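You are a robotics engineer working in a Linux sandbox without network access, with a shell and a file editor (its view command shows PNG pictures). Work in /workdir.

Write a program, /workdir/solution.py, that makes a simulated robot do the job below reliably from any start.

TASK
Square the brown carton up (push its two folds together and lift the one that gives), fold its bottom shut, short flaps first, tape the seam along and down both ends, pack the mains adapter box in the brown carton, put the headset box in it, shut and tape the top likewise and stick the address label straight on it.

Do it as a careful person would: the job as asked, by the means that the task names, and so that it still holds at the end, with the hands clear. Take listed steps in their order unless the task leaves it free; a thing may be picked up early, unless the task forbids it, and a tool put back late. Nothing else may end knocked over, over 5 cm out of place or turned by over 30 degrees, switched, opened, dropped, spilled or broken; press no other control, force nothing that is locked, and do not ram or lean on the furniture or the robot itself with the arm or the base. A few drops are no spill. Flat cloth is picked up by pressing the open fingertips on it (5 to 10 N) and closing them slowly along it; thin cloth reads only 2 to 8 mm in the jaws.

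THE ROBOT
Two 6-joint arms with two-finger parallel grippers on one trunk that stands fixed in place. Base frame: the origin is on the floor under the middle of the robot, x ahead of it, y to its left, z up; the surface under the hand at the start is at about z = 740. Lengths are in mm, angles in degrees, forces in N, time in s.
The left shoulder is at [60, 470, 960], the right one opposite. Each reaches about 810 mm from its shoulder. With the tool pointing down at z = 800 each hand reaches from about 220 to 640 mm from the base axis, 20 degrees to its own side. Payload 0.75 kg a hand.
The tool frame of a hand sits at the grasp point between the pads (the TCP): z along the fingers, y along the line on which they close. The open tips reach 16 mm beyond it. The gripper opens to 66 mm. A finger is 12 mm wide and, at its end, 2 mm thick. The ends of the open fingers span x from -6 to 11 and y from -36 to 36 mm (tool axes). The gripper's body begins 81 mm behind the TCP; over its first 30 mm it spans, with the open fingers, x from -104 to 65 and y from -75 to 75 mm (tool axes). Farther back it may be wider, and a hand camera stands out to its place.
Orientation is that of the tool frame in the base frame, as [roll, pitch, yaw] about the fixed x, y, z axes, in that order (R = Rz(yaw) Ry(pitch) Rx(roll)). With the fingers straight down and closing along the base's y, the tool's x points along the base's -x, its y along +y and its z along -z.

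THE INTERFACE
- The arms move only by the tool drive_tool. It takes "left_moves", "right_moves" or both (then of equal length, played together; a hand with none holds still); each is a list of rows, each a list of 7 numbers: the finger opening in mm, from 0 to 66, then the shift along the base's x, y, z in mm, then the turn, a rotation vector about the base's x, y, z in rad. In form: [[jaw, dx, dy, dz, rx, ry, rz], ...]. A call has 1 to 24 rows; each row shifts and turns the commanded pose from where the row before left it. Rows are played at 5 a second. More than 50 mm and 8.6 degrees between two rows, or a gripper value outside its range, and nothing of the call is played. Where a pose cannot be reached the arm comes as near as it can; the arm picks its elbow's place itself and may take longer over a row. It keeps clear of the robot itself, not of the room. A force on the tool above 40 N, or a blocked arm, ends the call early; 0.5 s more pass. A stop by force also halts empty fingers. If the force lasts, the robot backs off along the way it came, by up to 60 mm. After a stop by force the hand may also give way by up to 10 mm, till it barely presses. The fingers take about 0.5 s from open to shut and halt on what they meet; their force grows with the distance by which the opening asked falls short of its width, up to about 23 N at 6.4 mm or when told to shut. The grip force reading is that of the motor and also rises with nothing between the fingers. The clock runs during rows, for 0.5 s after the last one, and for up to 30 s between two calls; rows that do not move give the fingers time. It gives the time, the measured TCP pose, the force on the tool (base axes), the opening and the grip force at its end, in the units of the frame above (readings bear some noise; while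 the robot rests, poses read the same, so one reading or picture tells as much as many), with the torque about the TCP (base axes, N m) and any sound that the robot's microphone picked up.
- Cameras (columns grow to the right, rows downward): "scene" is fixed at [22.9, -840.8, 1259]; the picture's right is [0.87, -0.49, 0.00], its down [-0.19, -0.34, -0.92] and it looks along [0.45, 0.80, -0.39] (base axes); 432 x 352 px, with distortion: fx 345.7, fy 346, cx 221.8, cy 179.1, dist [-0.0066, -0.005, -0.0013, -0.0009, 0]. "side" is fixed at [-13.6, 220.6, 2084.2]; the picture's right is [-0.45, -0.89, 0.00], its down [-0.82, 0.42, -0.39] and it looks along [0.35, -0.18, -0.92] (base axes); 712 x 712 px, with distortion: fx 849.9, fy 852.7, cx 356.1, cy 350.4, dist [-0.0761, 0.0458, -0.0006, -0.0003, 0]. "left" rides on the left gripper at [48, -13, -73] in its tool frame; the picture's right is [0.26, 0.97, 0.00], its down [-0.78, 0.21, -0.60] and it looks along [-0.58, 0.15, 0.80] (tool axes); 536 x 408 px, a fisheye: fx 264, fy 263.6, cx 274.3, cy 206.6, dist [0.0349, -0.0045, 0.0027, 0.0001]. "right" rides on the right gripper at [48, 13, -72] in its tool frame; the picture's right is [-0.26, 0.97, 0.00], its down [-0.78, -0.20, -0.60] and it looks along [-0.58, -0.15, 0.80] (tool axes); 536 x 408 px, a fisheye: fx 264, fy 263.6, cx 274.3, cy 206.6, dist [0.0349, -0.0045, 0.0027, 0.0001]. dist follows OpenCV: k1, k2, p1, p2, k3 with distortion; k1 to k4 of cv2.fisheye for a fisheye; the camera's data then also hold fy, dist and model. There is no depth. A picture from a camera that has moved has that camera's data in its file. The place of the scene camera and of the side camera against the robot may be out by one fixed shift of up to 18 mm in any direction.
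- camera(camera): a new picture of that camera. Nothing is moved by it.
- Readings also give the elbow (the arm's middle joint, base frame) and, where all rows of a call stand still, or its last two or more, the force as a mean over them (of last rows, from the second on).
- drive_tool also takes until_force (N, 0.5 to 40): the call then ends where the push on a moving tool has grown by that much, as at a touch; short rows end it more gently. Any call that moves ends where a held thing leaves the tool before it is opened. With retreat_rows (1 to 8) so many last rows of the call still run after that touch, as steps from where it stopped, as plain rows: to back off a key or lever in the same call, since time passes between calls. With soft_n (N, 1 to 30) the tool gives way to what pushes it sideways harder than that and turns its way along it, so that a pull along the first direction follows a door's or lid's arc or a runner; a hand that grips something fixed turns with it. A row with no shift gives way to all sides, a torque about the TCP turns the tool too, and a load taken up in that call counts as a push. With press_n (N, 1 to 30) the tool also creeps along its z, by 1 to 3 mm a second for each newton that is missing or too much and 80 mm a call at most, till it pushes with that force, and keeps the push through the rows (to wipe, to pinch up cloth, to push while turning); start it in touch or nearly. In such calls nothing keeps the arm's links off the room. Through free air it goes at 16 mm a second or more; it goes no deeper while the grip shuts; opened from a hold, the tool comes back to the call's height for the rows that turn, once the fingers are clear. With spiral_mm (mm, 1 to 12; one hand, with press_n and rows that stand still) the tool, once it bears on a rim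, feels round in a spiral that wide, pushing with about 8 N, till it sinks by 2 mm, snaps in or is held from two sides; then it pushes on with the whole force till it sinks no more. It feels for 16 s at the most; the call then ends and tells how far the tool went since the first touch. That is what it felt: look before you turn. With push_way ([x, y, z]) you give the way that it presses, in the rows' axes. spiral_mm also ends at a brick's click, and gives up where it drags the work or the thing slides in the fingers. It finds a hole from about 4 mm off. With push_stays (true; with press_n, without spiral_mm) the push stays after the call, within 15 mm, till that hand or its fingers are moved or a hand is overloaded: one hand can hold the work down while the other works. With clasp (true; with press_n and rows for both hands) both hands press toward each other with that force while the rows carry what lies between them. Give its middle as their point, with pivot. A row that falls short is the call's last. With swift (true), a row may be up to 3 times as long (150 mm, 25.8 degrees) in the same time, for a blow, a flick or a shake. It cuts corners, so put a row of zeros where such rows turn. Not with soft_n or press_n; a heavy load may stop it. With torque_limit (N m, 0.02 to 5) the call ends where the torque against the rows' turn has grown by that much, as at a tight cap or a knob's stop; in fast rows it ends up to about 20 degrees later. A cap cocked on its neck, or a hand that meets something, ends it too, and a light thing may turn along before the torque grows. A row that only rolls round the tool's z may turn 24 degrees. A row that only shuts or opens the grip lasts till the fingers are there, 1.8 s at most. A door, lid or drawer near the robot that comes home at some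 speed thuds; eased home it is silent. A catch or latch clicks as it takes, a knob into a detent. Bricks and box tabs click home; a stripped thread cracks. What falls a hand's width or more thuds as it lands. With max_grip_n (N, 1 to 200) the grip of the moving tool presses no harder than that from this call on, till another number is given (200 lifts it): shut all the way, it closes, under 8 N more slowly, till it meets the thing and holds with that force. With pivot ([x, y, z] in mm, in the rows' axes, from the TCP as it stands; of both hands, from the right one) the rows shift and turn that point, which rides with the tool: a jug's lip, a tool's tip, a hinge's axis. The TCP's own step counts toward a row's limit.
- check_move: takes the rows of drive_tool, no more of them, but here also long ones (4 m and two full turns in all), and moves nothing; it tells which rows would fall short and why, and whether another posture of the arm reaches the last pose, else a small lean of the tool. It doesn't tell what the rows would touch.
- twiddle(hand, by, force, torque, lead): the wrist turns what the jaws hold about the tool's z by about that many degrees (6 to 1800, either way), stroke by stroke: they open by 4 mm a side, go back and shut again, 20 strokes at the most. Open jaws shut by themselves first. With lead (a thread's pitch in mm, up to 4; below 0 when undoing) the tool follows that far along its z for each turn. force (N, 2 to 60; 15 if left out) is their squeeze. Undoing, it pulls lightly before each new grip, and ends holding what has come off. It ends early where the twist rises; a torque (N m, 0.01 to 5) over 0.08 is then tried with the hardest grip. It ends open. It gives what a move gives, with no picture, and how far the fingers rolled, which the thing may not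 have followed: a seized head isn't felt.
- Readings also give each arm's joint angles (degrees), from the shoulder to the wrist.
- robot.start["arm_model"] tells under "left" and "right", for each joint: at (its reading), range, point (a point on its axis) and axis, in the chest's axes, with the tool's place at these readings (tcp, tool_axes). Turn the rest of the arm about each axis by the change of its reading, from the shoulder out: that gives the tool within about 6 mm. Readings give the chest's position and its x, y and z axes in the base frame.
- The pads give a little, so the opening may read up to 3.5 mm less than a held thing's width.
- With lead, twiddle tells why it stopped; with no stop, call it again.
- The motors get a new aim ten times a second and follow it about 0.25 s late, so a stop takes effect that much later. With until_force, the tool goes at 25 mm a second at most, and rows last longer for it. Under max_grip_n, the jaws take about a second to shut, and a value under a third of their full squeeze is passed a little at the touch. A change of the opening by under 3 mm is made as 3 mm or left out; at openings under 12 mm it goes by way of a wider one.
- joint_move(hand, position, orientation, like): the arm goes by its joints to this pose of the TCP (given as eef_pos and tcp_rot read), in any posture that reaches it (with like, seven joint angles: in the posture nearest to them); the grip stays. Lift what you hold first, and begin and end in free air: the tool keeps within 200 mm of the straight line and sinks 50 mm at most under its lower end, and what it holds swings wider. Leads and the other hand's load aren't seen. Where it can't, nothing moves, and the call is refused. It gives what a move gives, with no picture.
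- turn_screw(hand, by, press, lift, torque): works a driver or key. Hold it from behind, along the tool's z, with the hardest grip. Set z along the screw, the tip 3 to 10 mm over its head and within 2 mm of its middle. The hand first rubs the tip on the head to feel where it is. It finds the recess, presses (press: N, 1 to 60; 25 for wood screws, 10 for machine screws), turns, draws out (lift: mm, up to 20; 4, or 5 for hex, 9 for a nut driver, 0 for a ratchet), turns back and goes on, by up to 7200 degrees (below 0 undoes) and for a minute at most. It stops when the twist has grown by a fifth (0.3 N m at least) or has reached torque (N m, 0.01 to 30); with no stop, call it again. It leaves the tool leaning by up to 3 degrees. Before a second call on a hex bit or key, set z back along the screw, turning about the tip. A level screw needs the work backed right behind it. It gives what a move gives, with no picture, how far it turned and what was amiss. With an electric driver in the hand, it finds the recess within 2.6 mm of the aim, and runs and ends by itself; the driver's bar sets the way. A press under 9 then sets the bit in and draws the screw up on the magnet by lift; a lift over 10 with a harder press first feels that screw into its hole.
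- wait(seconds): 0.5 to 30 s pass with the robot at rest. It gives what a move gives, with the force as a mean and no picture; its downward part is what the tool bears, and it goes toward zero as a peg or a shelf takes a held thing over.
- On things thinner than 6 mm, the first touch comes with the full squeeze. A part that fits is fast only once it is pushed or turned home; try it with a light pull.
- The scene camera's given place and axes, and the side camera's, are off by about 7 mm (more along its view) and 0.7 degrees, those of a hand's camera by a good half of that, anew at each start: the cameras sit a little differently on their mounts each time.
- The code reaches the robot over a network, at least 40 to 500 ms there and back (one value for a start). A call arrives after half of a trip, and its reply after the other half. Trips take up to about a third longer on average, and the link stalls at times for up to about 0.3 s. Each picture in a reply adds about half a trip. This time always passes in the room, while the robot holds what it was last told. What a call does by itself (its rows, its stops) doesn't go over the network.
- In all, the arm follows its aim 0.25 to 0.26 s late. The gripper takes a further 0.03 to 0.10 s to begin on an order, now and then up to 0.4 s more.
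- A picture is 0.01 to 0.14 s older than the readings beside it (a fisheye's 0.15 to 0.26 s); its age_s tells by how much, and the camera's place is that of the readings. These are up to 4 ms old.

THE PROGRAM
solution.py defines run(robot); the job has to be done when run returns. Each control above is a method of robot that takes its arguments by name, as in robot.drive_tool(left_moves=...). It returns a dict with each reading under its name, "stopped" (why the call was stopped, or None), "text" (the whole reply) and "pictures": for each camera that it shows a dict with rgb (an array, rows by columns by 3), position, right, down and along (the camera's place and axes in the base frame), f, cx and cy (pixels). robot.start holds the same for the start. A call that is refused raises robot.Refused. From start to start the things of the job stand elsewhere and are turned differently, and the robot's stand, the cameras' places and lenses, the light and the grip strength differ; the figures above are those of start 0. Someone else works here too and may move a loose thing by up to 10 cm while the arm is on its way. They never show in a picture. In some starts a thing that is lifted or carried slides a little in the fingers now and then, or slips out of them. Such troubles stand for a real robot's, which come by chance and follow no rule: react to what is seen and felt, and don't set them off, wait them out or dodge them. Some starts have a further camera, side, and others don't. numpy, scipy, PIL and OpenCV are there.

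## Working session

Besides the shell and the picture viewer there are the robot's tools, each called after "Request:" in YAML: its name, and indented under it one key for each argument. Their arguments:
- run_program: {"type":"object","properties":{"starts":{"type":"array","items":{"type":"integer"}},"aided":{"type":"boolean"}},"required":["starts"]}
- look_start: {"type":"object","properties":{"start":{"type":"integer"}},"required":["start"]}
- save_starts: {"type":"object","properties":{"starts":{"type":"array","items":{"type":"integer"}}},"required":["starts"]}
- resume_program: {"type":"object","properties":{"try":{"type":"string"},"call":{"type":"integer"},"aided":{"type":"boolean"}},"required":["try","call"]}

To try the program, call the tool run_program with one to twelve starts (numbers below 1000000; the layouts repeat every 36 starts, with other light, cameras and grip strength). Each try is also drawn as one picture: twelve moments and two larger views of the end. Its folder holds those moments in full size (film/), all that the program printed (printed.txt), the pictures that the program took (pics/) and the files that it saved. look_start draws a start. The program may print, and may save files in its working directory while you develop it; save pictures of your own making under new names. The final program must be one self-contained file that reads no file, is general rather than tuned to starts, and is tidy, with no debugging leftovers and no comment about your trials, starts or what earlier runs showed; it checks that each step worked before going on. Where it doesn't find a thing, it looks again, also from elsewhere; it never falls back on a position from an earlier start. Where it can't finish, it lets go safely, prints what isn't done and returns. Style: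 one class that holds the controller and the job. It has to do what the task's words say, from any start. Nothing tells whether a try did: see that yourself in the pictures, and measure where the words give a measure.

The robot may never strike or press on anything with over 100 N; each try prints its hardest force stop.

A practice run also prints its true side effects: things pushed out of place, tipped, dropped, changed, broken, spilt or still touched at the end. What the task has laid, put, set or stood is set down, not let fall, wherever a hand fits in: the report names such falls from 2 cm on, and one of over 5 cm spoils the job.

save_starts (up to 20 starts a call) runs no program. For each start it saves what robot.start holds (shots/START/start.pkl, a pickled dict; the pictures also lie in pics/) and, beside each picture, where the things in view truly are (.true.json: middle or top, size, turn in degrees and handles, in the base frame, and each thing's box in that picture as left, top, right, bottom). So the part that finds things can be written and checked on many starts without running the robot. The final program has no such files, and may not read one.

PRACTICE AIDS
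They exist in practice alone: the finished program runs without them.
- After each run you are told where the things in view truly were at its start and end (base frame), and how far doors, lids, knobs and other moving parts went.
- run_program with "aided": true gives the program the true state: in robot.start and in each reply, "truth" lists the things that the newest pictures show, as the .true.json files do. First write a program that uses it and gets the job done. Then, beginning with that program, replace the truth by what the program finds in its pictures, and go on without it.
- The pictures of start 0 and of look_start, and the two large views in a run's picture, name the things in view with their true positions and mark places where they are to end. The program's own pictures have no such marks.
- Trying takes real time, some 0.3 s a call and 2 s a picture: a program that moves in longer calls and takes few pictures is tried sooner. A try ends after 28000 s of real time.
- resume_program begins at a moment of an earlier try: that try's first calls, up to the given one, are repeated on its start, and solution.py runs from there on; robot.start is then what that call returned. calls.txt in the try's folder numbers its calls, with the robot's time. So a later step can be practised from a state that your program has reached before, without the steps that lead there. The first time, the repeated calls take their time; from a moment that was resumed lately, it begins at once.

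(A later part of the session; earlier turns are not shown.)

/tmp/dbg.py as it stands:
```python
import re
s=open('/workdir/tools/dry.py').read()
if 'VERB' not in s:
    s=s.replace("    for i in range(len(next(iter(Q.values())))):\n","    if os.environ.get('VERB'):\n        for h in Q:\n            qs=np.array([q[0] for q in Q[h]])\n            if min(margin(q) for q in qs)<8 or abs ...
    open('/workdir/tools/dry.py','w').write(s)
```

```bash
cd /workdir; awk '$2>=200 && $2<=216' runs/091_start78/calls.txt; sed -n 865,925p src/main.py
```

```text
94 201.0 s drive_tool
95 202.3 s drive_tool
96 202.4 s camera
97 204.7 s drive_tool
98 205.7 s wait
99 205.8 s camera
100 206.0 s camera
101 213.3 s drive_tool
102 214.4 s wait
103 214.5 s camera
104 214.7 s camera
    def push_folds(self, twist, height=2.3, force=13):
        """Push the folds together and lift the right one till the walls part, then open them wide.
        Only a push that runs between the two layers parts them, so it is made with the fingertips'
        corners: the left ones on the table, turned by a twist, the right ones at a height above it.
        Gives how much nearer the hands came: hardly if the carton stayed flat, much if a fold got away."""
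        floor = dict.fromkeys(HANDS, 0)

        def at_fold(hand, skew, push, out=0, up=0):
            if hand == "left":
                toward, point = heading(self.carton[2] + twist), self.at(-186 - out, 0, 3 + up * (up > 9))
                tilt, jaw, force = 22 + skew / 20 + abs(twist) / 5, 0, 0.8 * push * self.along - min(push, 4.5) * Z
            else:
                toward, point = -self.along, self.at(35 + 151 * cos(skew) + out, 0, 3.6 + 148 * sin(skew) + up)
                tilt, jaw, force = 22, 66, -push * self.along
            return self.pose(point + floor[hand] * Z, frame(lean(toward, tilt), toward), jaw, force, CORNER)

        def span():
            return norm(self.fingertip("left") - self.fingertip("right"))

        self.swing(*(at_fold(hand, 0, 0, 14, 110) for hand in HANDS))
        self.glance()
        self.both(at_fold, [(0, 0, 11, 14)], step=25)
        floor = dict.fromkeys(HANDS, -1)
        self.both(at_fold, [(0, 0, 9)] * 2, step=4)
        if self.trial is None:
            floor = {hand: -1 - 2.5 * (self.reading[hand + "_ft_force"][2] < 12) for hand in HANDS}
            self.both(at_fold, [(0, 0, 9)] * 2)
            floor = {hand: self.fingertip(hand)[2] - TABLE - 2.2 for hand in HANDS}
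            self.expect(max(floor.values()) < 7, "a hand cannot get down to the table")
        self.both(at_fold, [(0, 0, 8, height), (0, 0, 3, height), (0, 0, 3, height)], step=3)
        wanted = floor["right"] + TABLE + 2.2 + height
        for _ in range(0 if self.trial else 5):
            error = wanted - self.fingertip("right")[2]
            if abs(error) < 0.4:
                break
            floor["right"] += 0.8 * error
            self.move(right=[at_fold("right", 0, 0, 3, height)] * 2)
        self.both(at_fold, [(0, 0, -1, height), (0, 5, -1, height), (0, 9, -1, height)], step=3)
        flat = span()
        self.both(at_fold, [(6, 10), (9, force), (9, force), (28, 11)], step=6)
        shrink = 16 if self.trial else flat - span()
        parted = 6 < shrink < 28
        if parted:
            self.both(at_fold, [(36, 8), (45, 7, 0, -3), (60, 6, 0, -5), (75, 5, 0, -6), (65, 3, 0, -5), (50, 1),
                                (40, 0, 4), (28, 0, 16, 15)], step=10)
        elif shrink <= 6:
            self.both(at_fold, [(2, 7), (2, 0, 2), (2, 0, 14, 15)], step=10)
        else:
            self.both(at_fold, [(28, 0, 16, 15)], step=10)
        self.both(at_fold, [(20, 0, 30, 130)])
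        if parted:
            self.assume(np.r_[self.at(-8, 0, 0)[:2], self.carton[2], 26], None)
        return shrink

    def stand_motion(self, grasp, to=None):
        """Pinch the raised fold, roll the carton in the air and stand it with its bottom flaps up."""
        slope, inward = grasp
        skew, hold = self.carton[3], frame(vec(cos(inward), -sin(inward), 0), Y)
        hinge, fold = self.at(-110 - 75 * cos(skew), 0, 0), self.at(110 + 71 * cos(skew), 0, 146 * sin(skew) + 3)

        def lying(angle):
```

```bash
cd /workdir; cp src/main.py src/main_091.py; wc -l src/main.py; grep -n "    def " src/main.py | awk '{printf "%s ", $0; if (NR%3==0) print ""}' | sed 's/    def //g; s/(self[^)]*)://g' | tr -s ' '
```

```text
1673 src/main.py
127:__init__ 146:links(hand, q): 158:tool 
162:joints 165:fingertip 169:gap 
172:margin 176:solve 197:command 
201: torques(point, force): 221:pose(point, axes, jaw, force=NOUGHT, part=TIP): 225:shifted 
229:lag 236:note 240:resync 
245:anchor 253:play 267:row 
276:move 303:smoothed(paths): 312:both 
316:ease 320:swing 338:arch 
341: curve(height): 344: cost(height): 350:settle 
353:rest_pose 357:expect(condition, trouble): 363:hand_points 
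371:clearances 394:imagine 402:rehearse(self, motion, limit=math.inf, ignore=(), with_carton=False, beside=None, parking=math.inf): 
420:choose 432:assume 445:at 
450:set_up_camera 460:viewpoint 468:snap 
477:develop 490:colour(view, name): 492: vivid(strength, least): 
515:eye(self, view, error=np.zeros(12)): 522:remounted 529:project(points, eye, wobble=np.zeros(6)): 
534:outlines(parts, pixels): 546:coverage 554:edges 
583:fit(self, views, shape, guess, spread, reaches=(24, 14, 8, 5, 4, 4), eye=None, wobble=1): 618:locate 624:blobs 
640:carton_shape 664:thing_shape(name, place, floor=TABLE): 672:find 
674: shape(place): 693:calibrate 695: shape(values): 
698: eye(view, values): 717:find_flat_carton 718: shape(place): 
726:map_table 752:survey 774:viewpoints 
783:fit_carton 797:look_at_carton 810:glance 
818:look_for 831:close_in 841:drag_motion 
847: press(hand, share, up=0, down=0, pull=0): 854: drive(*stages, step): 865:push_folds 
872: at_fold(hand, skew, push, out=0, up=0): 881: span(): 919:stand_motion 
925: lying(angle): 929: raised(angle): 932: grip(point, axes, jaw, back=0): 
953:square_motion 955: pinch(hand, middle, yaw, skew, jaw, up=0, out=0): 976:fold_short_flaps 
978: on_flap(hand, carton, fold, jaw, tilt=0, radius=46, up=0, centred=False): 1000:on_long_flap 1004:pinch_long_flap 
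1009:fold_long_flaps 1012: over_short_flaps(z, jaw, a, back=0, roll=16): 1016: on_far_flap(fold, up=0, force=0): 
1020: on_near_flap(fold, up=0, force=0): 1024: pinch(side, *stages, step=8): 1027: take(side): 
1034: bend(side, *folds): 1078:astride_seam 1084:gun_grip(pitch, u=-40, depth=0): 
1088:at_gun 1096:gun_twist 1097: motion(twist): 
1103:take_gun 1119:measure_grip 1121: grip(values): 
1125: shape(values): 1134:put_gun_back 1145:roller 
1155:tape_motion 1159: roll(*stages, step): 1163: feel(axis, *stages): 
1172: from_afar(a, b, z, force=0): 1200:carry_motion 1202: clasp(hand, place, z, out, force=0): 
1216:flip_motion 1218: clasp(hand, z, roll, out, force=0, pitch=14): 1236:splay_motion 
1238: pinch(hand, fold, jaw, back=0, force=0): 1252:at_box 1260:pick_motion 
1264:box_grasp 1272:pick_cost 1277:take_box 
1287:park_motion 1295:pack_motion 1297: inside(a, z, jaw, more=0): 
1310:on_label(point, yaw, pitch, twist, jaw): 1315:at_feeder 1320:pull_label 
1328:lay_label 1332: held(rise, pitch, jaw=0, up=0, back=0): 1348:finger_on_top 
1351:press_label 1359:settle_on 1363:places 
1366:plan_opening 1368: motion(option): 1378:fold_grasp 
1382:plan_standing 1383: motion(place): 1391:make_plan 
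1393: closing(place): 1401: bottom(place): 1405: packing(place): 
1414: top(place): 1427:parking_place 1429: is_free(place): 
1443:park 1449:clear_the_way 1462:open_carton 
1479:stand_carton 1488:square_carton 1493:shut_short_flaps 
1498:tape_tint 1509:inspect_tape 1521:is_taped 
1526:shut_and_tape 1542:turn_over 1549:open_mouth 
1553:is_packed 1558:pack 1569:label_grasp 
1571: dislike(twist): 1576:label_on_carton 1586:stick_label 
1603:withdraw 1624:recover 1629:finish 
1635:attempt 1643:steps 1659:run 
```

```bash
cd /workdir; cat tools/edlib.py; cat tools/dbg.py; cat tools/lg.sh; cat solution.py
```

```text
p='/workdir/src/main.py'; s=open(p).read()
def rep(a,b,n=1):
    global s
    assert s.count(a)==n,(s.count(a),a); s=s.replace(a,b)
def between(a,b,new):
    global s
    i=s.index(a); j=s.index(b,i) if b else len(s); s=s[:i]+new+s[j:]
def save(): open(p,'w').write(s); compile(s,p,'exec')
"""dev subclass: logs pictures+truth, checkpoints, watchdog"""
import sys,os,pickle,time,glob,threading,traceback; sys.path.insert(0,'/workdir/src')
import main; from main import *
np.set_printoptions(precision=1,suppress=True,linewidth=200)
def watchdog(limit):
    def end(): print('WATCHDOG'); sys.stdout.flush(); os._exit(3)
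    t=threading.Timer(limit,end); t.daemon=True; t.start()
class Spy:
    def __init__(s,robot,owner): s._r=robot; s._o=owner; s.start=robot.start; s.Refused=robot.Refused
    def __getattr__(s,n):
        def call(**k):
            r=getattr(s._r,n)(**k); s._o.calls+=1
            for t in r.get('truth') or []: s._o.T[t['name'].replace('brown carton ','').replace('brown ','')]=dict(t,t=r.get('time_s',s._o.reading['time_s']))
            return r
        return call
class Dbg(Packer):
    def __init__(s,robot,limit=900,load=None):
        watchdog(limit); s.T={}; s.calls=0; s.n=0; s.log=open('log.txt','w',buffering=1)
        if load is None: pickle.dump(robot.start,open('start.pkl','wb')); super().__init__(Spy(robot,s))
        else: s.restore(robot,load)
    def restore(s,robot,load):
        s.__dict__.update(pickle.load(open(glob.glob('/workdir/runs/%s/ck_%s.pkl'%load)[0],'rb'))); s.robot=Spy(robot,s); s.reading=robot.start
    def ck(s,name):
        pickle.dump({k:v for k,v in s.__dict__.items() if k not in('robot','reading','log','trace','pics')},open('ck_%s.pkl'%name,'wb')); s.say('ck',name,'call',s.calls)
    def say(s,*a): print('%4.0f'%s.reading['time_s'],*a,file=s.log)
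    def develop(s,hand,rgb,read):
        v=super().develop(hand,rgb,read); s.n+=1; v['n']=s.n
        pickle.dump(dict(hand=hand,rgb=cv2.imencode('.png',np.ascontiguousarray(rgb))[1],read=read,T=dict(s.T),t=s.reading['time_s'],by=[f.name for f in traceback.extract_stack() if f.filename.endswith('main.py')],
            state={k:getattr(s,k) for k in('offset','mount','tint','top','carton','things','grip')}),open('v%03d.pkl'%s.n,'wb'))
        return v
    # ---- truth logging
    G=(np.eye(2),np.zeros(2),0.)
    def mine(s,p): R,t,dy=s.G; return np.r_[R@vec(*p[:2])+t,p[2]+dy]
    def true_carton(s):
        T=s.T; c=(vec(*T['carton']['centre'])+vec(*T['back wall']['centre']))/2
        return s.mine(np.r_[c[:2],T['carton']['yaw']]),c[2]
    def flaps(s): return ' '.join('%s%.0f'%(''.join(w[0] for w in k.split()[:2]),v['now']) for k,v in sorted(s.T.items(),key=lambda kv:kv[0].split()[1:]+[kv[0]]) if 'now' in v and ('flap' in k or k=='left wall') and abs(v['now'])>2.5)
    def shot(s,tag,cams=('scene',)):
        if s.trial is not None: return
        for c in cams:
            if c in s.robot.start["pictures"] or c!="side": cv2.imwrite('s%03d_%s_%s.jpg'%(s.calls,tag,c),s.robot.camera(camera=c)['pictures'][c]['rgb'][...,::-1])
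        try: c,z=s.true_carton(); s.say(' .',tag,c,'z%.0f'%z,'tilt',s.T['carton']['tilt'],s.flaps(),s.heard[-60:]); s.heard=''
        except KeyError: s.say(' .',tag)
    def calibrate(s,views):
        super().calibrate(views)
        if 'back wall' in s.T:
            c=s.true_carton()[0]; dy=wrap(s.carton[2]-c[2],180); R=rot(Z,dy)[:2,:2]; s.G=(R,s.carton[:2]-R@c[:2],dy); s.say('calib',s.offset,'gauge',s.G[1],'%.1f'%dy)
    def look_at_carton(s,*a,**k):
        try: return super().look_at_carton(*a,**k)
        finally:
            try: c,z=s.true_carton(); e=s.carton[:3]-c; e[2]=wrap(e[2],180); s.say('look',s.carton.round(),'err',e,'z%.0f'%z,s.flaps(),'fit',s.lastfit)
            except KeyError: s.say('look',s.carton.round(),'fit',s.lastfit)
    def fit(s,*a,**k): r=super().fit(*a,**k); s.lastfit=(r[1],round(r[2],2)); return r
    def find(s,name,*a,**k):
        p=super().find(name,*a,**k); t=s.T.get('blue tape gun' if name==GUN else name)
        e=None if p is None or t is None else p-s.mine(vec(*t['centre'][:2],t['yaw']+90*(name==LABEL)))
        if e is not None: e[2]=wrap(e[2],180)
        s.say('find',name,p,'err',e,s.lastfit); return p
    def inspect_tape(s):
        r=super().inspect_tape(); s.say('tape',*[''.join('?' if x!=x else str(int(np.clip(x*20+.5,0,9))) for x in a) for a in r],s.flaps(),s.lastfit); return r
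    def make_plan(s): t=time.process_time(); r=super().make_plan(); s.say('plan',s.plan,'edge',s.edge,'cpu %.0f'%(time.process_time()-t)); return r
    def measure_grip(s):
        try: super().measure_grip()
        finally:
            p,R=s.grip; s.say('grip',p,'beta %.1f'%math.degrees(math.asin(R[0,2])),'y',R[:,1].round(2).tolist(),s.lastfit)
    trace=(); pics=('scene',)
    def play(s,paths,**k):
        try: super().play(paths,**k)
        finally:
            st=[f for f in traceback.extract_stack() if f.filename.endswith('main.py')]; w=[f for f in st if f.name in s.trace]
            if w:
                loc=lambda v:np.array([v@s.along,v@s.across,v[2]]).round().astype(int)
                def one(h):
                    p,R=s.tool(h); return '%s tip%s lag%s F%s g%.1f'%(h[0],loc(s.fingertip(h)-s.at(0,0,0)),loc(p+R@TIP-s.fingertip(h)),loc(vec(*s.reading[h+'_ft_force'])),s.gap(h))
                line=' | '.join(map(one,paths)); heard=s.heard[-30:]; s.heard=''
                if w[-1].name in s.pics:
                    cv2.imwrite('s%03d_L%d.jpg'%(s.calls,w[-1].lineno),s.robot.camera(camera='scene')['pictures']['scene']['rgb'][...,::-1])
                    try: e=-s.err(s.carton); line+=' C%s %s'%(np.r_[loc(np.r_[e[:2],0])[:2],round(e[2])].astype(int),s.flaps())
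                    except TypeError: pass
                    g=s.T.get('blue tape gun')
                    if w[-1].name=='tape_motion' and g and g.get('handles') and s.reading['time_s']-g['t']<1:
                        h=g['handles'][0]; h=h if isinstance(h,list) else h.get('centre') or h.get('point') or h.get('position'); c=s.true_carton()[0]; ac=heading(c[2]+90)*np.sign(heading(c[2]+90)@s.across)
                        M=lambda p:(np.r_[s.mine(np.r_[p[:2],0])[:2]-c[:2],0])@ac
                        line=line.replace(' C[',' G[b%.0f lean%.0f t%d] C['%(M(g['centre'])+1.48*(M(g['centre'])-M(h)),math.degrees((M(g['centre'])-M(h))/95),g['tilt']))
                s.say('  L%d'%w[-1].lineno,line,heard)
    adopt=True
    def err(s,carton):
        try: e=carton[:3]-s.true_carton()[0]; e[2]=wrap(e[2],180); return e
        except KeyError: return None
    def glance(s,hands=HANDS,**k):
        if s.trial is not None: return
        was=s.carton; who=traceback.extract_stack()[-2].name
        try: super().glance(hands,**k); ok=''
        except RuntimeError:
            ok='REJECT'
            if s.adopt: raise
        finally: s.say('glance',who,s.lastcarton[0].round(),'err',s.err(s.lastcarton[0]),'was',s.err(was),s.lastcarton[1:],s.flaps())
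        if not s.adopt and not(who=='take' and was[6]>80) and norm(was[:2]-s.carton[:2])<15: s.assume(was,s.top)
    def fit_carton(s,*a,**k): r=super().fit_carton(*a,**k); s.lastcarton=(r[0],r[1],round(r[2],2)); s.lastfit=s.lastcarton[1:]; return r
    def lag(s,hand):
        l=super().lag(hand)
        if s.trial is None and not s.trace: s.say('  lag',hand,vec(l@s.along,l@s.across,l[2]),'at',((s.goal[hand][0]-s.at(0,0,0))@rot(Z,s.carton[2])).round(),s.heard[-30:]); s.heard=''
        return l
    def is_packed(s,name): r=super().is_packed(name); t=s.T.get(name,{}); s.say('packed',name,r,((vec(*t['centre'])-s.at(0,0,0))@rot(Z,s.carton[2])).round() if t else '',t.get('yaw'),t.get('tilt')); return r
    def plan_opening(s,**k): r=super().plan_opening(**k); s.say('opening',s.plan['opening'],{k[:5]:round(v) for k,v in s.clearances(r).items() if v<25}); return r
    def park_motion(s,n,p):
        if s.trial is None: s.say('park',n,p)
        super().park_motion(n,p)
    def attempt(s,name,step):
        try: step()
        except Exception as e:
            s.say('FAIL',name,repr(e),[(f.name,f.lineno) for f in traceback.extract_tb(e.__traceback__) if f.filename.endswith('main.py')],'call',s.calls); print('FAIL',name,repr(e)[:120]); s.shot('fail',('scene','side'))
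            s.fails=getattr(s,'fails',0)+1
            if s.fails>=s.most or not isinstance(e,(RuntimeError,s.robot.Refused)): raise StopIteration
            return False
        names=[n for n,_ in Packer.steps(s)]
        if name in names: s.ck(str(names.index(name)))
        return True
    def steps(s): return super().steps()[s.span]
    def go(s,first=0,last=99,most=4):
        s.span=slice(first,last+1); s.most=most; s.fails=0
        try: s.run()
        except StopIteration: print('given up')
        import resource; s.say('end cpu %.0f'%time.process_time(),'MB',resource.getrusage(0).ru_maxrss//1000)
def hook(name):
    def f(s,*a,**k):
        r=getattr(Packer,name)(s,*a,**k); s.shot(name); return r
    setattr(Dbg,name,f)
for name in'drag_motion push_folds stand_motion fold_long_flaps take_gun tape_motion take_box pull_label'.split(): hook(name)
#!/bin/bash
# lg.sh RUN from_t to_t [exclude regex]
awk -v a=$2 -v b=$3 '$1>=a && $1<=b' /workdir/runs/$1/log.txt | grep -v -E " ck |calib|plan ${4:+|$4}" | sed "s/array//g; s/('attempt'[^)]*), //; s/RuntimeError//; s/\. / /g; s/\.\]/]/g; s/  */ /g; s/\[ /[/g; s/ \]/]/g; s/, ('move'.*)\]/]/; s/bb90 fb90 lb90 rb90/B/; s/mains adapter box/ADP/g; s/headset box/HDS/g; s/tilt 0//" | cut -c1-${W:-210}
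import sys; sys.path.insert(0,'/workdir/tools')
from dbg import *
def run(robot):
    d=Dbg(robot,2400); d.trace=('push_folds','drag_motion','fold_long_flaps','tape_motion','fold_short_flaps','stand_motion','square_motion','lay_label','pull_label','flip_motion','carry_motion','pack_motion','take_box','take_gun','put_gun_back','splay_motion'); d.pics=('fold_long_flaps','tape_motion'); d.go(most=4)
```

```bash
cd /workdir; sed -n 1,445p src/main.py
```

```text
"""Erect, pack, tape and label the brown carton with two arms and the cameras on their hands.

Lengths are in mm, angles in degrees and forces in N, in the base frame unless said otherwise.
A place is (x, y, yaw). The carton's own frame has a along its seam (from the left hand's end to
the right hand's), b across it (away from the robot) and z up from the hinges of its upper flaps.
"""
import itertools
import math

import cv2
import numpy as np
from scipy.spatial import KDTree
from scipy.spatial.transform import Rotation


def vec(*values):
    return np.array(values, float)


def sin(angle):
    return math.sin(math.radians(angle))


def cos(angle):
    return math.cos(math.radians(angle))


def cross(a, b):
    return vec(a[1] * b[2] - a[2] * b[1], a[2] * b[0] - a[0] * b[2], a[0] * b[1] - a[1] * b[0])


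def norm(v):
    return math.sqrt(v @ v)


def unit(v):
    return v / (norm(v) + 1e-12)


def heading(yaw):
    return vec(cos(yaw), sin(yaw), 0)


def lean(toward, tilt):
    """The direction that leans by tilt from straight down toward a level direction."""
    return toward * sin(tilt) - Z * cos(tilt)


def rot(axis, angle):
    x, y, z = unit(axis)
    skew = np.array([[0, -z, y], [z, 0, -x], [-y, x, 0]])
    return EYE + sin(angle) * skew + (1 - cos(angle)) * skew @ skew


def rotvec(matrix):
    return Rotation.from_matrix(matrix).as_rotvec()


def frame(z, x):
    """The axes whose z is given and whose x lies as near as it can to the given one."""
    z = unit(z)
    x = unit(x - z * (x @ z))
    return np.array([x, cross(z, x), z]).T


def wrap(angle, period=360):
    return (angle + period / 2) % period - period / 2


def grid(*axes):
    return np.array(list(itertools.product(*axes)), float)


def disc(x, y, radius, *levels):
    return np.array([(x + radius * cos(a), y + radius * sin(a), z) for z in levels for a in range(0, 360, 12)])


def placed(points, place, z):
    return points @ rot(Z, place[2]).T + vec(place[0], place[1], z)


EYE, NOUGHT = np.eye(3), np.zeros(3)
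X, Y, Z = EYE
HANDS = ("left", "right")
SIDE = {"left": -1, "right": 1}

# The arms: geometry, joint ranges and how far the soft joints give (degrees per N m).
SHOULDER = {"left": vec(60, 470, 960), "right": vec(60, -470, 960)}
UPPER_ARM, FOREARM, TOOL, REACH = 305.94, 300, 199.7, 599
LOWEST, HIGHEST = vec(-175, -104, 2, -175, -105, -175), vec(175, 70, 178, 175, 126, 175)
COMPLIANCE = vec(0.6, 0.4, 0.35, 0.7, 0.7, 2.5)

# The hand, in its tool frame.
TIP, CORNER = vec(5, 0, 16), vec(8.7, 0, 16)
FINGER = np.array([(x, y, z) for xs, y, z in (((-1, 11), 2, 16), ((-8, 14), 7, 0), ((-16, 18), 13, -20),
                                              ((-32, -5, 22), 24, -52)) for x in xs], float)
FINGER_END = np.vstack([grid((-1, 8.7), (33, 34.1), (16,)), grid((-7.6, 16.8), (33, 46.9), (-20,))])
BODY = np.vstack([grid((-36, 22), range(-75, 76, 30), (-81, -111)), grid((-104, -70), (-22, 22), (-88, -125)),
                  grid((65,), (-26, 0, 26), (-70, -98)), grid((-28, 28), (-28, 28), (-150, -215))])

# Pictures are redrawn as by a pinhole camera; WOBBLE is how far a camera may be from where it is reckoned.
PICTURE, FOCAL, CENTRE = (720, 520), 240, vec(360, 260)
WOBBLE = vec(2.5, 2.5, 2.5, 0.35, 0.35, 0.35)

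# Planning: the cells of the table's map, the room to keep from things, and the cost of parking a box.
XS, YS = np.arange(100, 900, 10), np.arange(-800, 560, 10)
ROOM, PARKING = 18, 4

# The things. The carton's upper hinges are at SLEEVE while it stands on open flaps, else at UPRIGHT.
TABLE, SLEEVE, UPRIGHT = 740, 916, 842
CARTON, ADAPTER, HEADSET, LABEL, GUN = "carton", "mains adapter box", "headset box", "address label", "tape gun"
BOXES = {ADAPTER: ("teal", vec(100, 54, 36)), HEADSET: ("pink", vec(85, 52, 32))}
BEHIND = {ADAPTER: 21, HEADSET: -26}  # Each is packed by the end that comes to lie in the carton's middle.
LABEL_Z, GUN_Z, GUN_WEIGHT = 815, 769, 4.3
ROLLER, NOSE = vec(141, -51, 0), vec(153, -14, -29)
GUN_PARTS = [grid((-152, -25), (-26, -7), (-15, 15)), disc(35, 10, 35, 24.5)]
GUN_BODY = np.vstack([disc(35, 10, 53, -27, 27)[::3], grid((100, 153), (-63, -20), (-29, 29))])
# Room that each thing takes: middle, half sizes, corner radius and height, in its own frame.
SOLIDS = {ADAPTER: [(0, 0, 50, 27, 0, 36)], HEADSET: [(0, 0, 42.5, 26, 0, 32)],
          LABEL: [(26, 0, 59, 60, 0, 75), (0, 0, 57, 38, 0, 77)],
          GUN: [(-88, -16, 66, 11, 0, 46), (35, 10, 0, 0, 53, 60), (110, -35, 43, 28, 0, 58)]}


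class Packer:
    """The controller and the job."""

    def __init__(self, robot):
        self.robot = robot
        self.reading = robot.start
        self.heard = ""
        self.offset = {hand: np.zeros(6) for hand in HANDS}
        self.goal, self.aim, self.sent, self.push, self.drift, self.lens, self.mount, self.tint = ({} for _ in range(8))
        self.jaw, self.held = dict.fromkeys(HANDS, 66.0), dict.fromkeys(HANDS)
        for hand in HANDS:
            self.resync(hand)
            self.set_up_camera(hand)
        self.trial = None
        self.things, self.plan = {}, {}
        self.edge, self.bare, self.backdrop = None, None, None
        self.top, self.carton, self.along, self.across = None, None, X, Y
        self.grip, self.gun_home, self.gun_astray, self.taped, self.label_pulled = None, None, False, set(), False

    # ---------------------------------------------------------------- kinematics

    @staticmethod
    def links(hand, q):
        """The tool's position and axes, and each joint's axis and a point on it."""
        side, shoulder = SIDE[hand], SHOULDER[hand]
        base = rot(Z, side * q[0])
        elbow = shoulder + base @ rot(Y, q[1]) @ vec(60, 0, 300)
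        fore = base @ rot(Y, q[1] + q[2])
        wrist = elbow + FOREARM * fore[:, 2]
        rolled = fore @ rot(Z, side * q[3])
        axes = rolled @ rot(Y, q[4]) @ rot(Z, side * q[5])
        joints = np.array([side * Z, base[:, 1], base[:, 1], side * fore[:, 2], rolled[:, 1], side * axes[:, 2]])
        return wrist + TOOL * axes[:, 2], axes, joints, np.array([shoulder, shoulder, elbow, wrist, wrist, wrist])

    def tool(self, hand, q=None):
        """The tool's position and axes at these joint angles, or where it is aimed."""
        return self.links(hand, self.aim[hand] if q is None else q)[:2]

    def joints(self, hand):
        return np.delete(vec(*self.reading[hand + "_joint angles"]), 2) + self.offset[hand]

    def fingertip(self, hand):
        position, axes = self.tool(hand, self.joints(hand))
        return position + axes @ TIP

    def gap(self, hand):
        return self.reading[hand + "_finger_gap"]

    def margin(self, hand, q):
        read = q - self.offset[hand]
        return min((read - LOWEST).min(), (HIGHEST - read).min())

    def solve(self, hand, point, axes, part, like=None):
        """Joint angles that bring a part of the tool to a point, and by how much the tool had to lean for it."""
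        side, outward, lever = SIDE[hand], point - SHOULDER[hand], part + TOOL * Z
        for slack in range(26):
            leant = rot(cross(axes @ lever, outward), slack) @ axes if slack else axes
            wrist = outward - leant @ lever
            far = norm(wrist)
            if not 100 < far < REACH:
                continue
            turn, rise = np.degrees([math.atan2(wrist[1], wrist[0]), math.acos(wrist[2] / far)])
            upper = math.degrees(math.acos((UPPER_ARM ** 2 + far ** 2 - FOREARM ** 2) / (2 * UPPER_ARM * far)))
            lower = math.degrees(math.acos((FOREARM ** 2 + far ** 2 - UPPER_ARM ** 2) / (2 * FOREARM * far)))
            m = (rot(Z, turn) @ rot(Y, rise + lower)).T @ leant
            postures = [np.r_[side * turn, rise - upper - 11.31, upper + lower + 11.31, np.degrees(
                [side * math.atan2(s * m[1, 2], s * m[0, 2]), s * math.acos(max(-1, min(1, m[2, 2]))),
                 side * math.atan2(s * m[2, 1], -s * m[2, 0])])] for s in ((1,) if like is None else (1, -1))]
            q = postures[0] if like is None else min(postures, key=lambda p: np.abs(p - like).sum())
            if self.margin(hand, q) > 1:
                return q, slack
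        raise RuntimeError(f"the {hand} arm cannot reach {point.round()}")

    def command(self, hand, q, push):
        """The pose to command so that the soft joints come to q against weight, friction and a push."""
        position, axes, joints, points = self.links(hand, q)

        def torques(point, force):
            return (np.cross(point - points, force) * joints).sum(1) / 1000

        weight = sum(torques(point, -10 * mass * Z) * (np.arange(6) <= last) for mass, point, last in
                     ((1.0, points[2], 1), (0.6, points[3], 2), (0.9, points[3] + 80 * axes[:, 2], 5)))
        bend = COMPLIANCE * (torques(position, push[:3]) + joints @ push[3:])
        friction = vec(0.32, 0.2, 0.28, 0.15, 0.15, 0.33) + abs(weight) * vec(0, 0.058, 0.055, 0, 0, 0)
        sag = -weight * vec(0, 0.13, 0.12, 0.6, 0.6, 0)
        if hand == "right" and self.grip is not None:
            load = COMPLIANCE * torques(position + axes @ vec(52, 0, 45), GUN_WEIGHT * Z)
            sag, friction = sag + load, friction + 0.15 * abs(load)
        change = q - self.aim[hand] + 0.3 * (bend - COMPLIANCE * (
            torques(position, self.push[hand][:3]) + joints @ self.push[hand][3:]))
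        self.drift[hand] = np.clip(self.drift[hand] + change / 0.1, -1, 1)
        self.aim[hand], self.push[hand] = q, push
        return self.tool(hand, q - self.offset[hand] + bend + sag + friction * self.drift[hand])

    # ---------------------------------------------------------------- moving

    @staticmethod
    def pose(point, axes, jaw, force=NOUGHT, part=TIP):
        """A waypoint that brings a part of the tool to a point and pushes there with a force."""
        return point, axes, part, jaw, force

    def shifted(self, hand, shift, jaw=None):
        point, axes, part, opening, _ = self.goal[hand]
        return point + shift, axes, part, opening if jaw is None else jaw, NOUGHT

    def lag(self, hand):
        """The way from where the hand's working part is to where it is aimed."""
        if self.trial is not None:
            return NOUGHT
        position, axes = self.tool(hand, self.joints(hand))
        return self.goal[hand][0] - position - axes @ self.goal[hand][2]

    def note(self, reply):
        self.reading = reply
        self.heard += reply.get("heard") or ""

    def resync(self, hand):
        self.aim[hand], self.push[hand], self.drift[hand] = self.joints(hand), np.zeros(6), np.zeros(6)
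        self.sent[hand] = self.tool(hand, self.aim[hand] - self.offset[hand])
        self.goal[hand] = self.pose(*self.tool(hand), self.jaw[hand], part=NOUGHT)

    def anchor(self, hand, waypoint):
        """Go to a pose in free air by an absolute move, from which later rows are counted."""
        position, axes = self.sent[hand] = self.command(hand, self.solve(hand, *waypoint[:3], self.aim[hand])[0], np.zeros(6))
        self.goal[hand], read = waypoint, self.aim[hand] - self.offset[hand]
        self.note(self.robot.joint_move(
            hand=hand, position=position.tolist(), like=np.insert(read, 2, 0).tolist(),
            orientation=Rotation.from_matrix(axes).as_euler("xyz", degrees=True).tolist()))

    def play(self, paths, **options):
        """Drive the hands through lists of (joint angles, jaw, push)."""
        for first in range(0, max(map(len, paths.values())), 24):
            rows = {hand + "_moves": [self.row(hand, *point) for point in path[first:first + 24]]
                    for hand, path in paths.items()}
            self.note(self.robot.drive_tool(**rows, **options))
            trouble = self.reading["stopped"] or next((key for key in self.reading if "out of reach" in key), None)
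            if trouble:
                for hand in HANDS:
                    self.resync(hand)
                    if hand in paths and "left the tool" in trouble:
                        self.held[hand] = None
                raise RuntimeError(f"a move was cut short ({trouble})")

    def row(self, hand, q, jaw, push):
        position, axes = self.command(hand, q, push)
        was_position, was_axes = self.sent[hand]
        shift, turn = position - was_position, rotvec(axes @ was_axes.T)
        shift, turn = unit(shift) * min(norm(shift), 49.5), unit(turn) * min(norm(turn), 0.149)
        self.sent[hand] = was_position + shift, Rotation.from_rotvec(turn).as_matrix() @ was_axes
        self.jaw[hand] = jaw
        return [float(jaw), *shift.tolist(), *turn.tolist()]

    def move(self, left=None, right=None, step=30, turn=6, **options):
        """Move one hand or both along straight lines through waypoints, by about step mm a row."""
        routes = {hand: route if isinstance(route, list) else [route]
                  for hand, route in zip(HANDS, (left, right)) if route is not None}
        if self.trial is not None:
            for hand, route in routes.items():
                for waypoint in route:
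                    self.imagine(hand, waypoint, self.aim[hand])
            return
        last = {hand: self.goal[hand] for hand in routes}
        paths = {hand: [(self.aim[hand],)] for hand in routes}
        for goals in zip(*routes.values()):
            legs = {hand: (last[hand], goal, rotvec(goal[1] @ last[hand][1].T)) for hand, goal in zip(routes, goals)}
            count = math.ceil(max(max(norm(b[0] - b[1] @ b[2] - a[0] + a[1] @ a[2]) / step, norm(b[4] - a[4]) / 2.5,
                                      math.degrees(norm(spin)) / turn, 1) for a, b, spin in legs.values()) - 1e-6)
            for hand, (a, b, spin) in legs.items():
                for t in np.arange(1, count + 1) / count:
                    point, part, force = (a[i] + t * (b[i] - a[i]) for i in (0, 2, 4))
                    axes = rot(spin, t * math.degrees(norm(spin))) @ a[1]
                    q = self.solve(hand, point, axes, part, paths[hand][-1][0])[0]
                    self.expect(np.abs(q - paths[hand][-1][0]).max() < 60 or abs(q[4]) < 8, f"the {hand} wrist would whirl")
                    paths[hand].append((q, b[3], np.r_[force, cross(axes @ part, force) / 1000]))
                last[hand] = b
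        self.goal.update(last)
        self.play(self.smoothed(paths), **options)

    @staticmethod
    def smoothed(paths):
        """The paths without their first points, and with further points where a joint has far to go."""
        finer = {hand: [] for hand in paths}
        for legs in zip(*(zip(path, path[1:]) for path in paths.values())):
            count = int(max(np.abs(b[0] - a[0]).max() for a, b in legs) // 25) + 1
            for hand, (a, b) in zip(paths, legs):
                finer[hand] += [(a[0] + (b[0] - a[0]) * (i + 1) / count, *b[1:]) for i in range(count)]
        return finer

    def both(self, waypoint, stages, **options):
        """Move both hands through waypoint(hand, *stage) for each stage."""
        self.move(*([waypoint(hand, *stage) for stage in stages] for hand in HANDS), **options)

    def ease(self, *hands):
        """Aim pressing hands at where they have come to, so that they push with their force and no more."""
        self.move(**{hand: (self.goal[hand][0] - self.lag(hand), *self.goal[hand][1:]) for hand in hands})

    def swing(self, left=None, right=None):
        """Go by the joints through free air, arching over what stands in the way."""
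        goals = {hand: goal for hand, goal in zip(HANDS, (left, right)) if goal is not None}
        if self.trial is not None:
            for hand, goal in goals.items():
                self.imagine(hand, goal, None)
            return
        curves = {hand: self.arch(hand, self.solve(hand, *goal[:3])[0]) for hand, goal in goals.items()}
        count = 1
        for hand, curve in curves.items():
            qs = np.array([curve(t) for t in np.linspace(0, 1, 13)])
            poses = [self.tool(hand, q) for q in qs]
            count = max(count, 12 * np.abs(np.diff(qs, axis=0)).max() / 9, *(
                12 * max(norm(b[0] - a[0]) / 34, norm(rotvec(b[1] @ a[1].T)) / 0.12) for a, b in zip(poses, poses[1:])))
        times = np.arange(1, math.ceil(count) + 1) / math.ceil(count)
        self.goal.update(goals)
        self.play({hand: [(curve(t), goals[hand][3], np.zeros(6)) for t in times] for hand, curve in curves.items()})

    def arch(self, hand, goal):
        start = self.aim[hand]

        def curve(height):
            return lambda t: start + t * (goal - start) - vec(0, height * sin(180 * t), 0, 0, 0, 0)

        def cost(height):
            points = np.vstack([self.hand_points(hand, curve(height)(t), 66) for t in np.linspace(0.1, 0.9, 9)])
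            return 0.3 * height + sum(max(0, 30 - room) for room in self.clearances(points, True).values())

        return curve(min(range(0, 25, 4), key=cost))

    def settle(self):
        self.note(self.robot.wait(seconds=0.5))

    def rest_pose(self, hand):
        return self.pose(vec(300, -300 * SIDE[hand], 1040), frame(-Z, -heading(45 * SIDE[hand])), 66)

    @staticmethod
    def expect(condition, trouble):
        if not condition:
            raise RuntimeError(trouble)

    # ---------------------------------------------------------------- planning

    def hand_points(self, hand, q, jaw):
        position, axes = self.tool(hand, q)
        finger = FINGER + Y * jaw / 2
        points = [BODY, finger, finger * vec(1, -1, 1)]
        if hand == "right" and self.grip is not None:
            points.append((GUN_BODY - self.grip[0]) @ self.grip[1])
        return position + np.vstack(points) @ axes.T

    def clearances(self, points, with_carton=False):
        """How far a cloud of points keeps from each thing, the robot's stand and the leaflet."""
        solids = {name: (place, SOLIDS[name]) for name, place in self.things.items()}
        solids["stand"] = vec(0, 0, 0), [(0, 0, 182, 700, 0, 88), (60, 470, 0, 0, 130, 260), (60, -470, 0, 0, 130, 260)]
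        if with_carton and self.carton is not None:
            corners = (np.vstack([part for _, part in self.carton_shape(self.carton)]) - self.at(0, 0, 0))
            halves = np.abs(corners @ self.along).max(), np.abs(corners @ self.across).max()
            solids[CARTON] = self.carton, [(0, 0, *halves, 0, corners[:, 2].max() + self.at(0, 0, 0)[2] - TABLE)]
        room = {}
        for name, (place, parts) in solids.items():
            local = (points - vec(place[0], place[1], TABLE)) @ rot(Z, place[2])
            room[name] = math.inf
            for u, v, half_u, half_v, radius, height in parts:
                out = np.abs(local[:, :2] - (u, v)) - (half_u, half_v)
                aside = np.hypot(*np.maximum(out, 0).T) + np.minimum(out.max(1), 0) - radius
                above = local[:, 2] - height
                apart = np.hypot(np.maximum(aside, 0), np.maximum(above, 0)) + np.minimum(np.maximum(aside, above), 0)
                room[name] = min(room[name], apart.min())
        if self.backdrop is not None:
            foot = np.interp(points[:, 1], YS, self.backdrop)
            room["leaflet"] = np.maximum(foot + 0.33 * (points[:, 2] - TABLE) - points[:, 0], points[:, 2] - 1010).min()
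        return room

    def imagine(self, hand, waypoint, like):
        q, slack = self.solve(hand, *waypoint[:3], like)
        self.aim[hand], self.goal[hand] = q, waypoint
        strain = slack + max(0, 6 - self.margin(hand, q)) + 0.7 * max(0, 11 - abs(q[4]))
        self.expect(strain < self.trial["limit"] and (like is None or np.abs(q - like).max() < 120), "too awkward")
        self.trial["strain"] = max(self.trial["strain"], strain)
        self.trial["points"].append(self.hand_points(hand, q, waypoint[3]))

    def rehearse(self, motion, limit=math.inf, ignore=(), with_carton=False, beside=None, parking=math.inf):
        """Go through a motion in thought: how awkward and cramped it is, and the room that it takes.
        It may be done beside the open carton at a place. A box in the way costs no more than parking it."""
        kept = dict(vars(self), aim=dict(self.aim), goal=dict(self.goal), held=dict(self.held))
        try:
            if beside is not None:
                self.assume(np.r_[beside, 90, -15, 0, -15, 0], UPRIGHT)
            self.trial = trial = {"strain": 0, "cost": 0, "limit": limit, "points": []}
            motion()
            points = np.vstack(trial["points"])
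            return trial["strain"] + trial["cost"] + sum(
                min(max(0, (3 if name == "stand" else ROOM) - room), parking if name in BOXES else math.inf)
                for name, room in self.clearances(points, with_carton).items() if name not in ignore), points
        except RuntimeError:
            return math.inf, None
        finally:
            vars(self).update(kept)

    def choose(self, options, motion, dislike=lambda option: 0, **rehearsal):
        """The option with which a motion goes best, what that costs and the room that it takes."""
        best = None, math.inf, None
        for disliked, option in sorted(((dislike(option), option) for option in options), key=lambda pair: pair[0]):
            if disliked >= best[1]:
                break
            cost, points = self.rehearse(lambda: motion(option), best[1] - disliked, **rehearsal)
            if cost + disliked < best[1]:
                best = option, cost + disliked, points
        self.expect(best[0] is not None, "there is no way within the arms' reach")
        return best

    def assume(self, carton, top):
        """Take the carton to be at (x, y, yaw, skew and its near, right, far and left flaps' angles)."""
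        self.top = top
        self.carton = None if carton is None else np.r_[carton, np.zeros(8 - len(carton))]
        if carton is not None:
            self.along, self.across = heading(carton[2]), heading(carton[2] + 90)
        if self.trial is not None:
            blend = np.linspace(0, 1, 9)[:, None, None]
            edges = np.vstack([(part[:4] * blend + part[4:] * (1 - blend)).reshape(-1, 3)
                               for _, part in self.carton_shape(self.carton)])
            edges = edges[edges[:, 0] > 190]
            self.trial["points"] += [edges, edges[::3] + (edges.mean(0) - edges[::3]) * (0.5, 0.5, 0)]

    def at(self, a, b, z):
```

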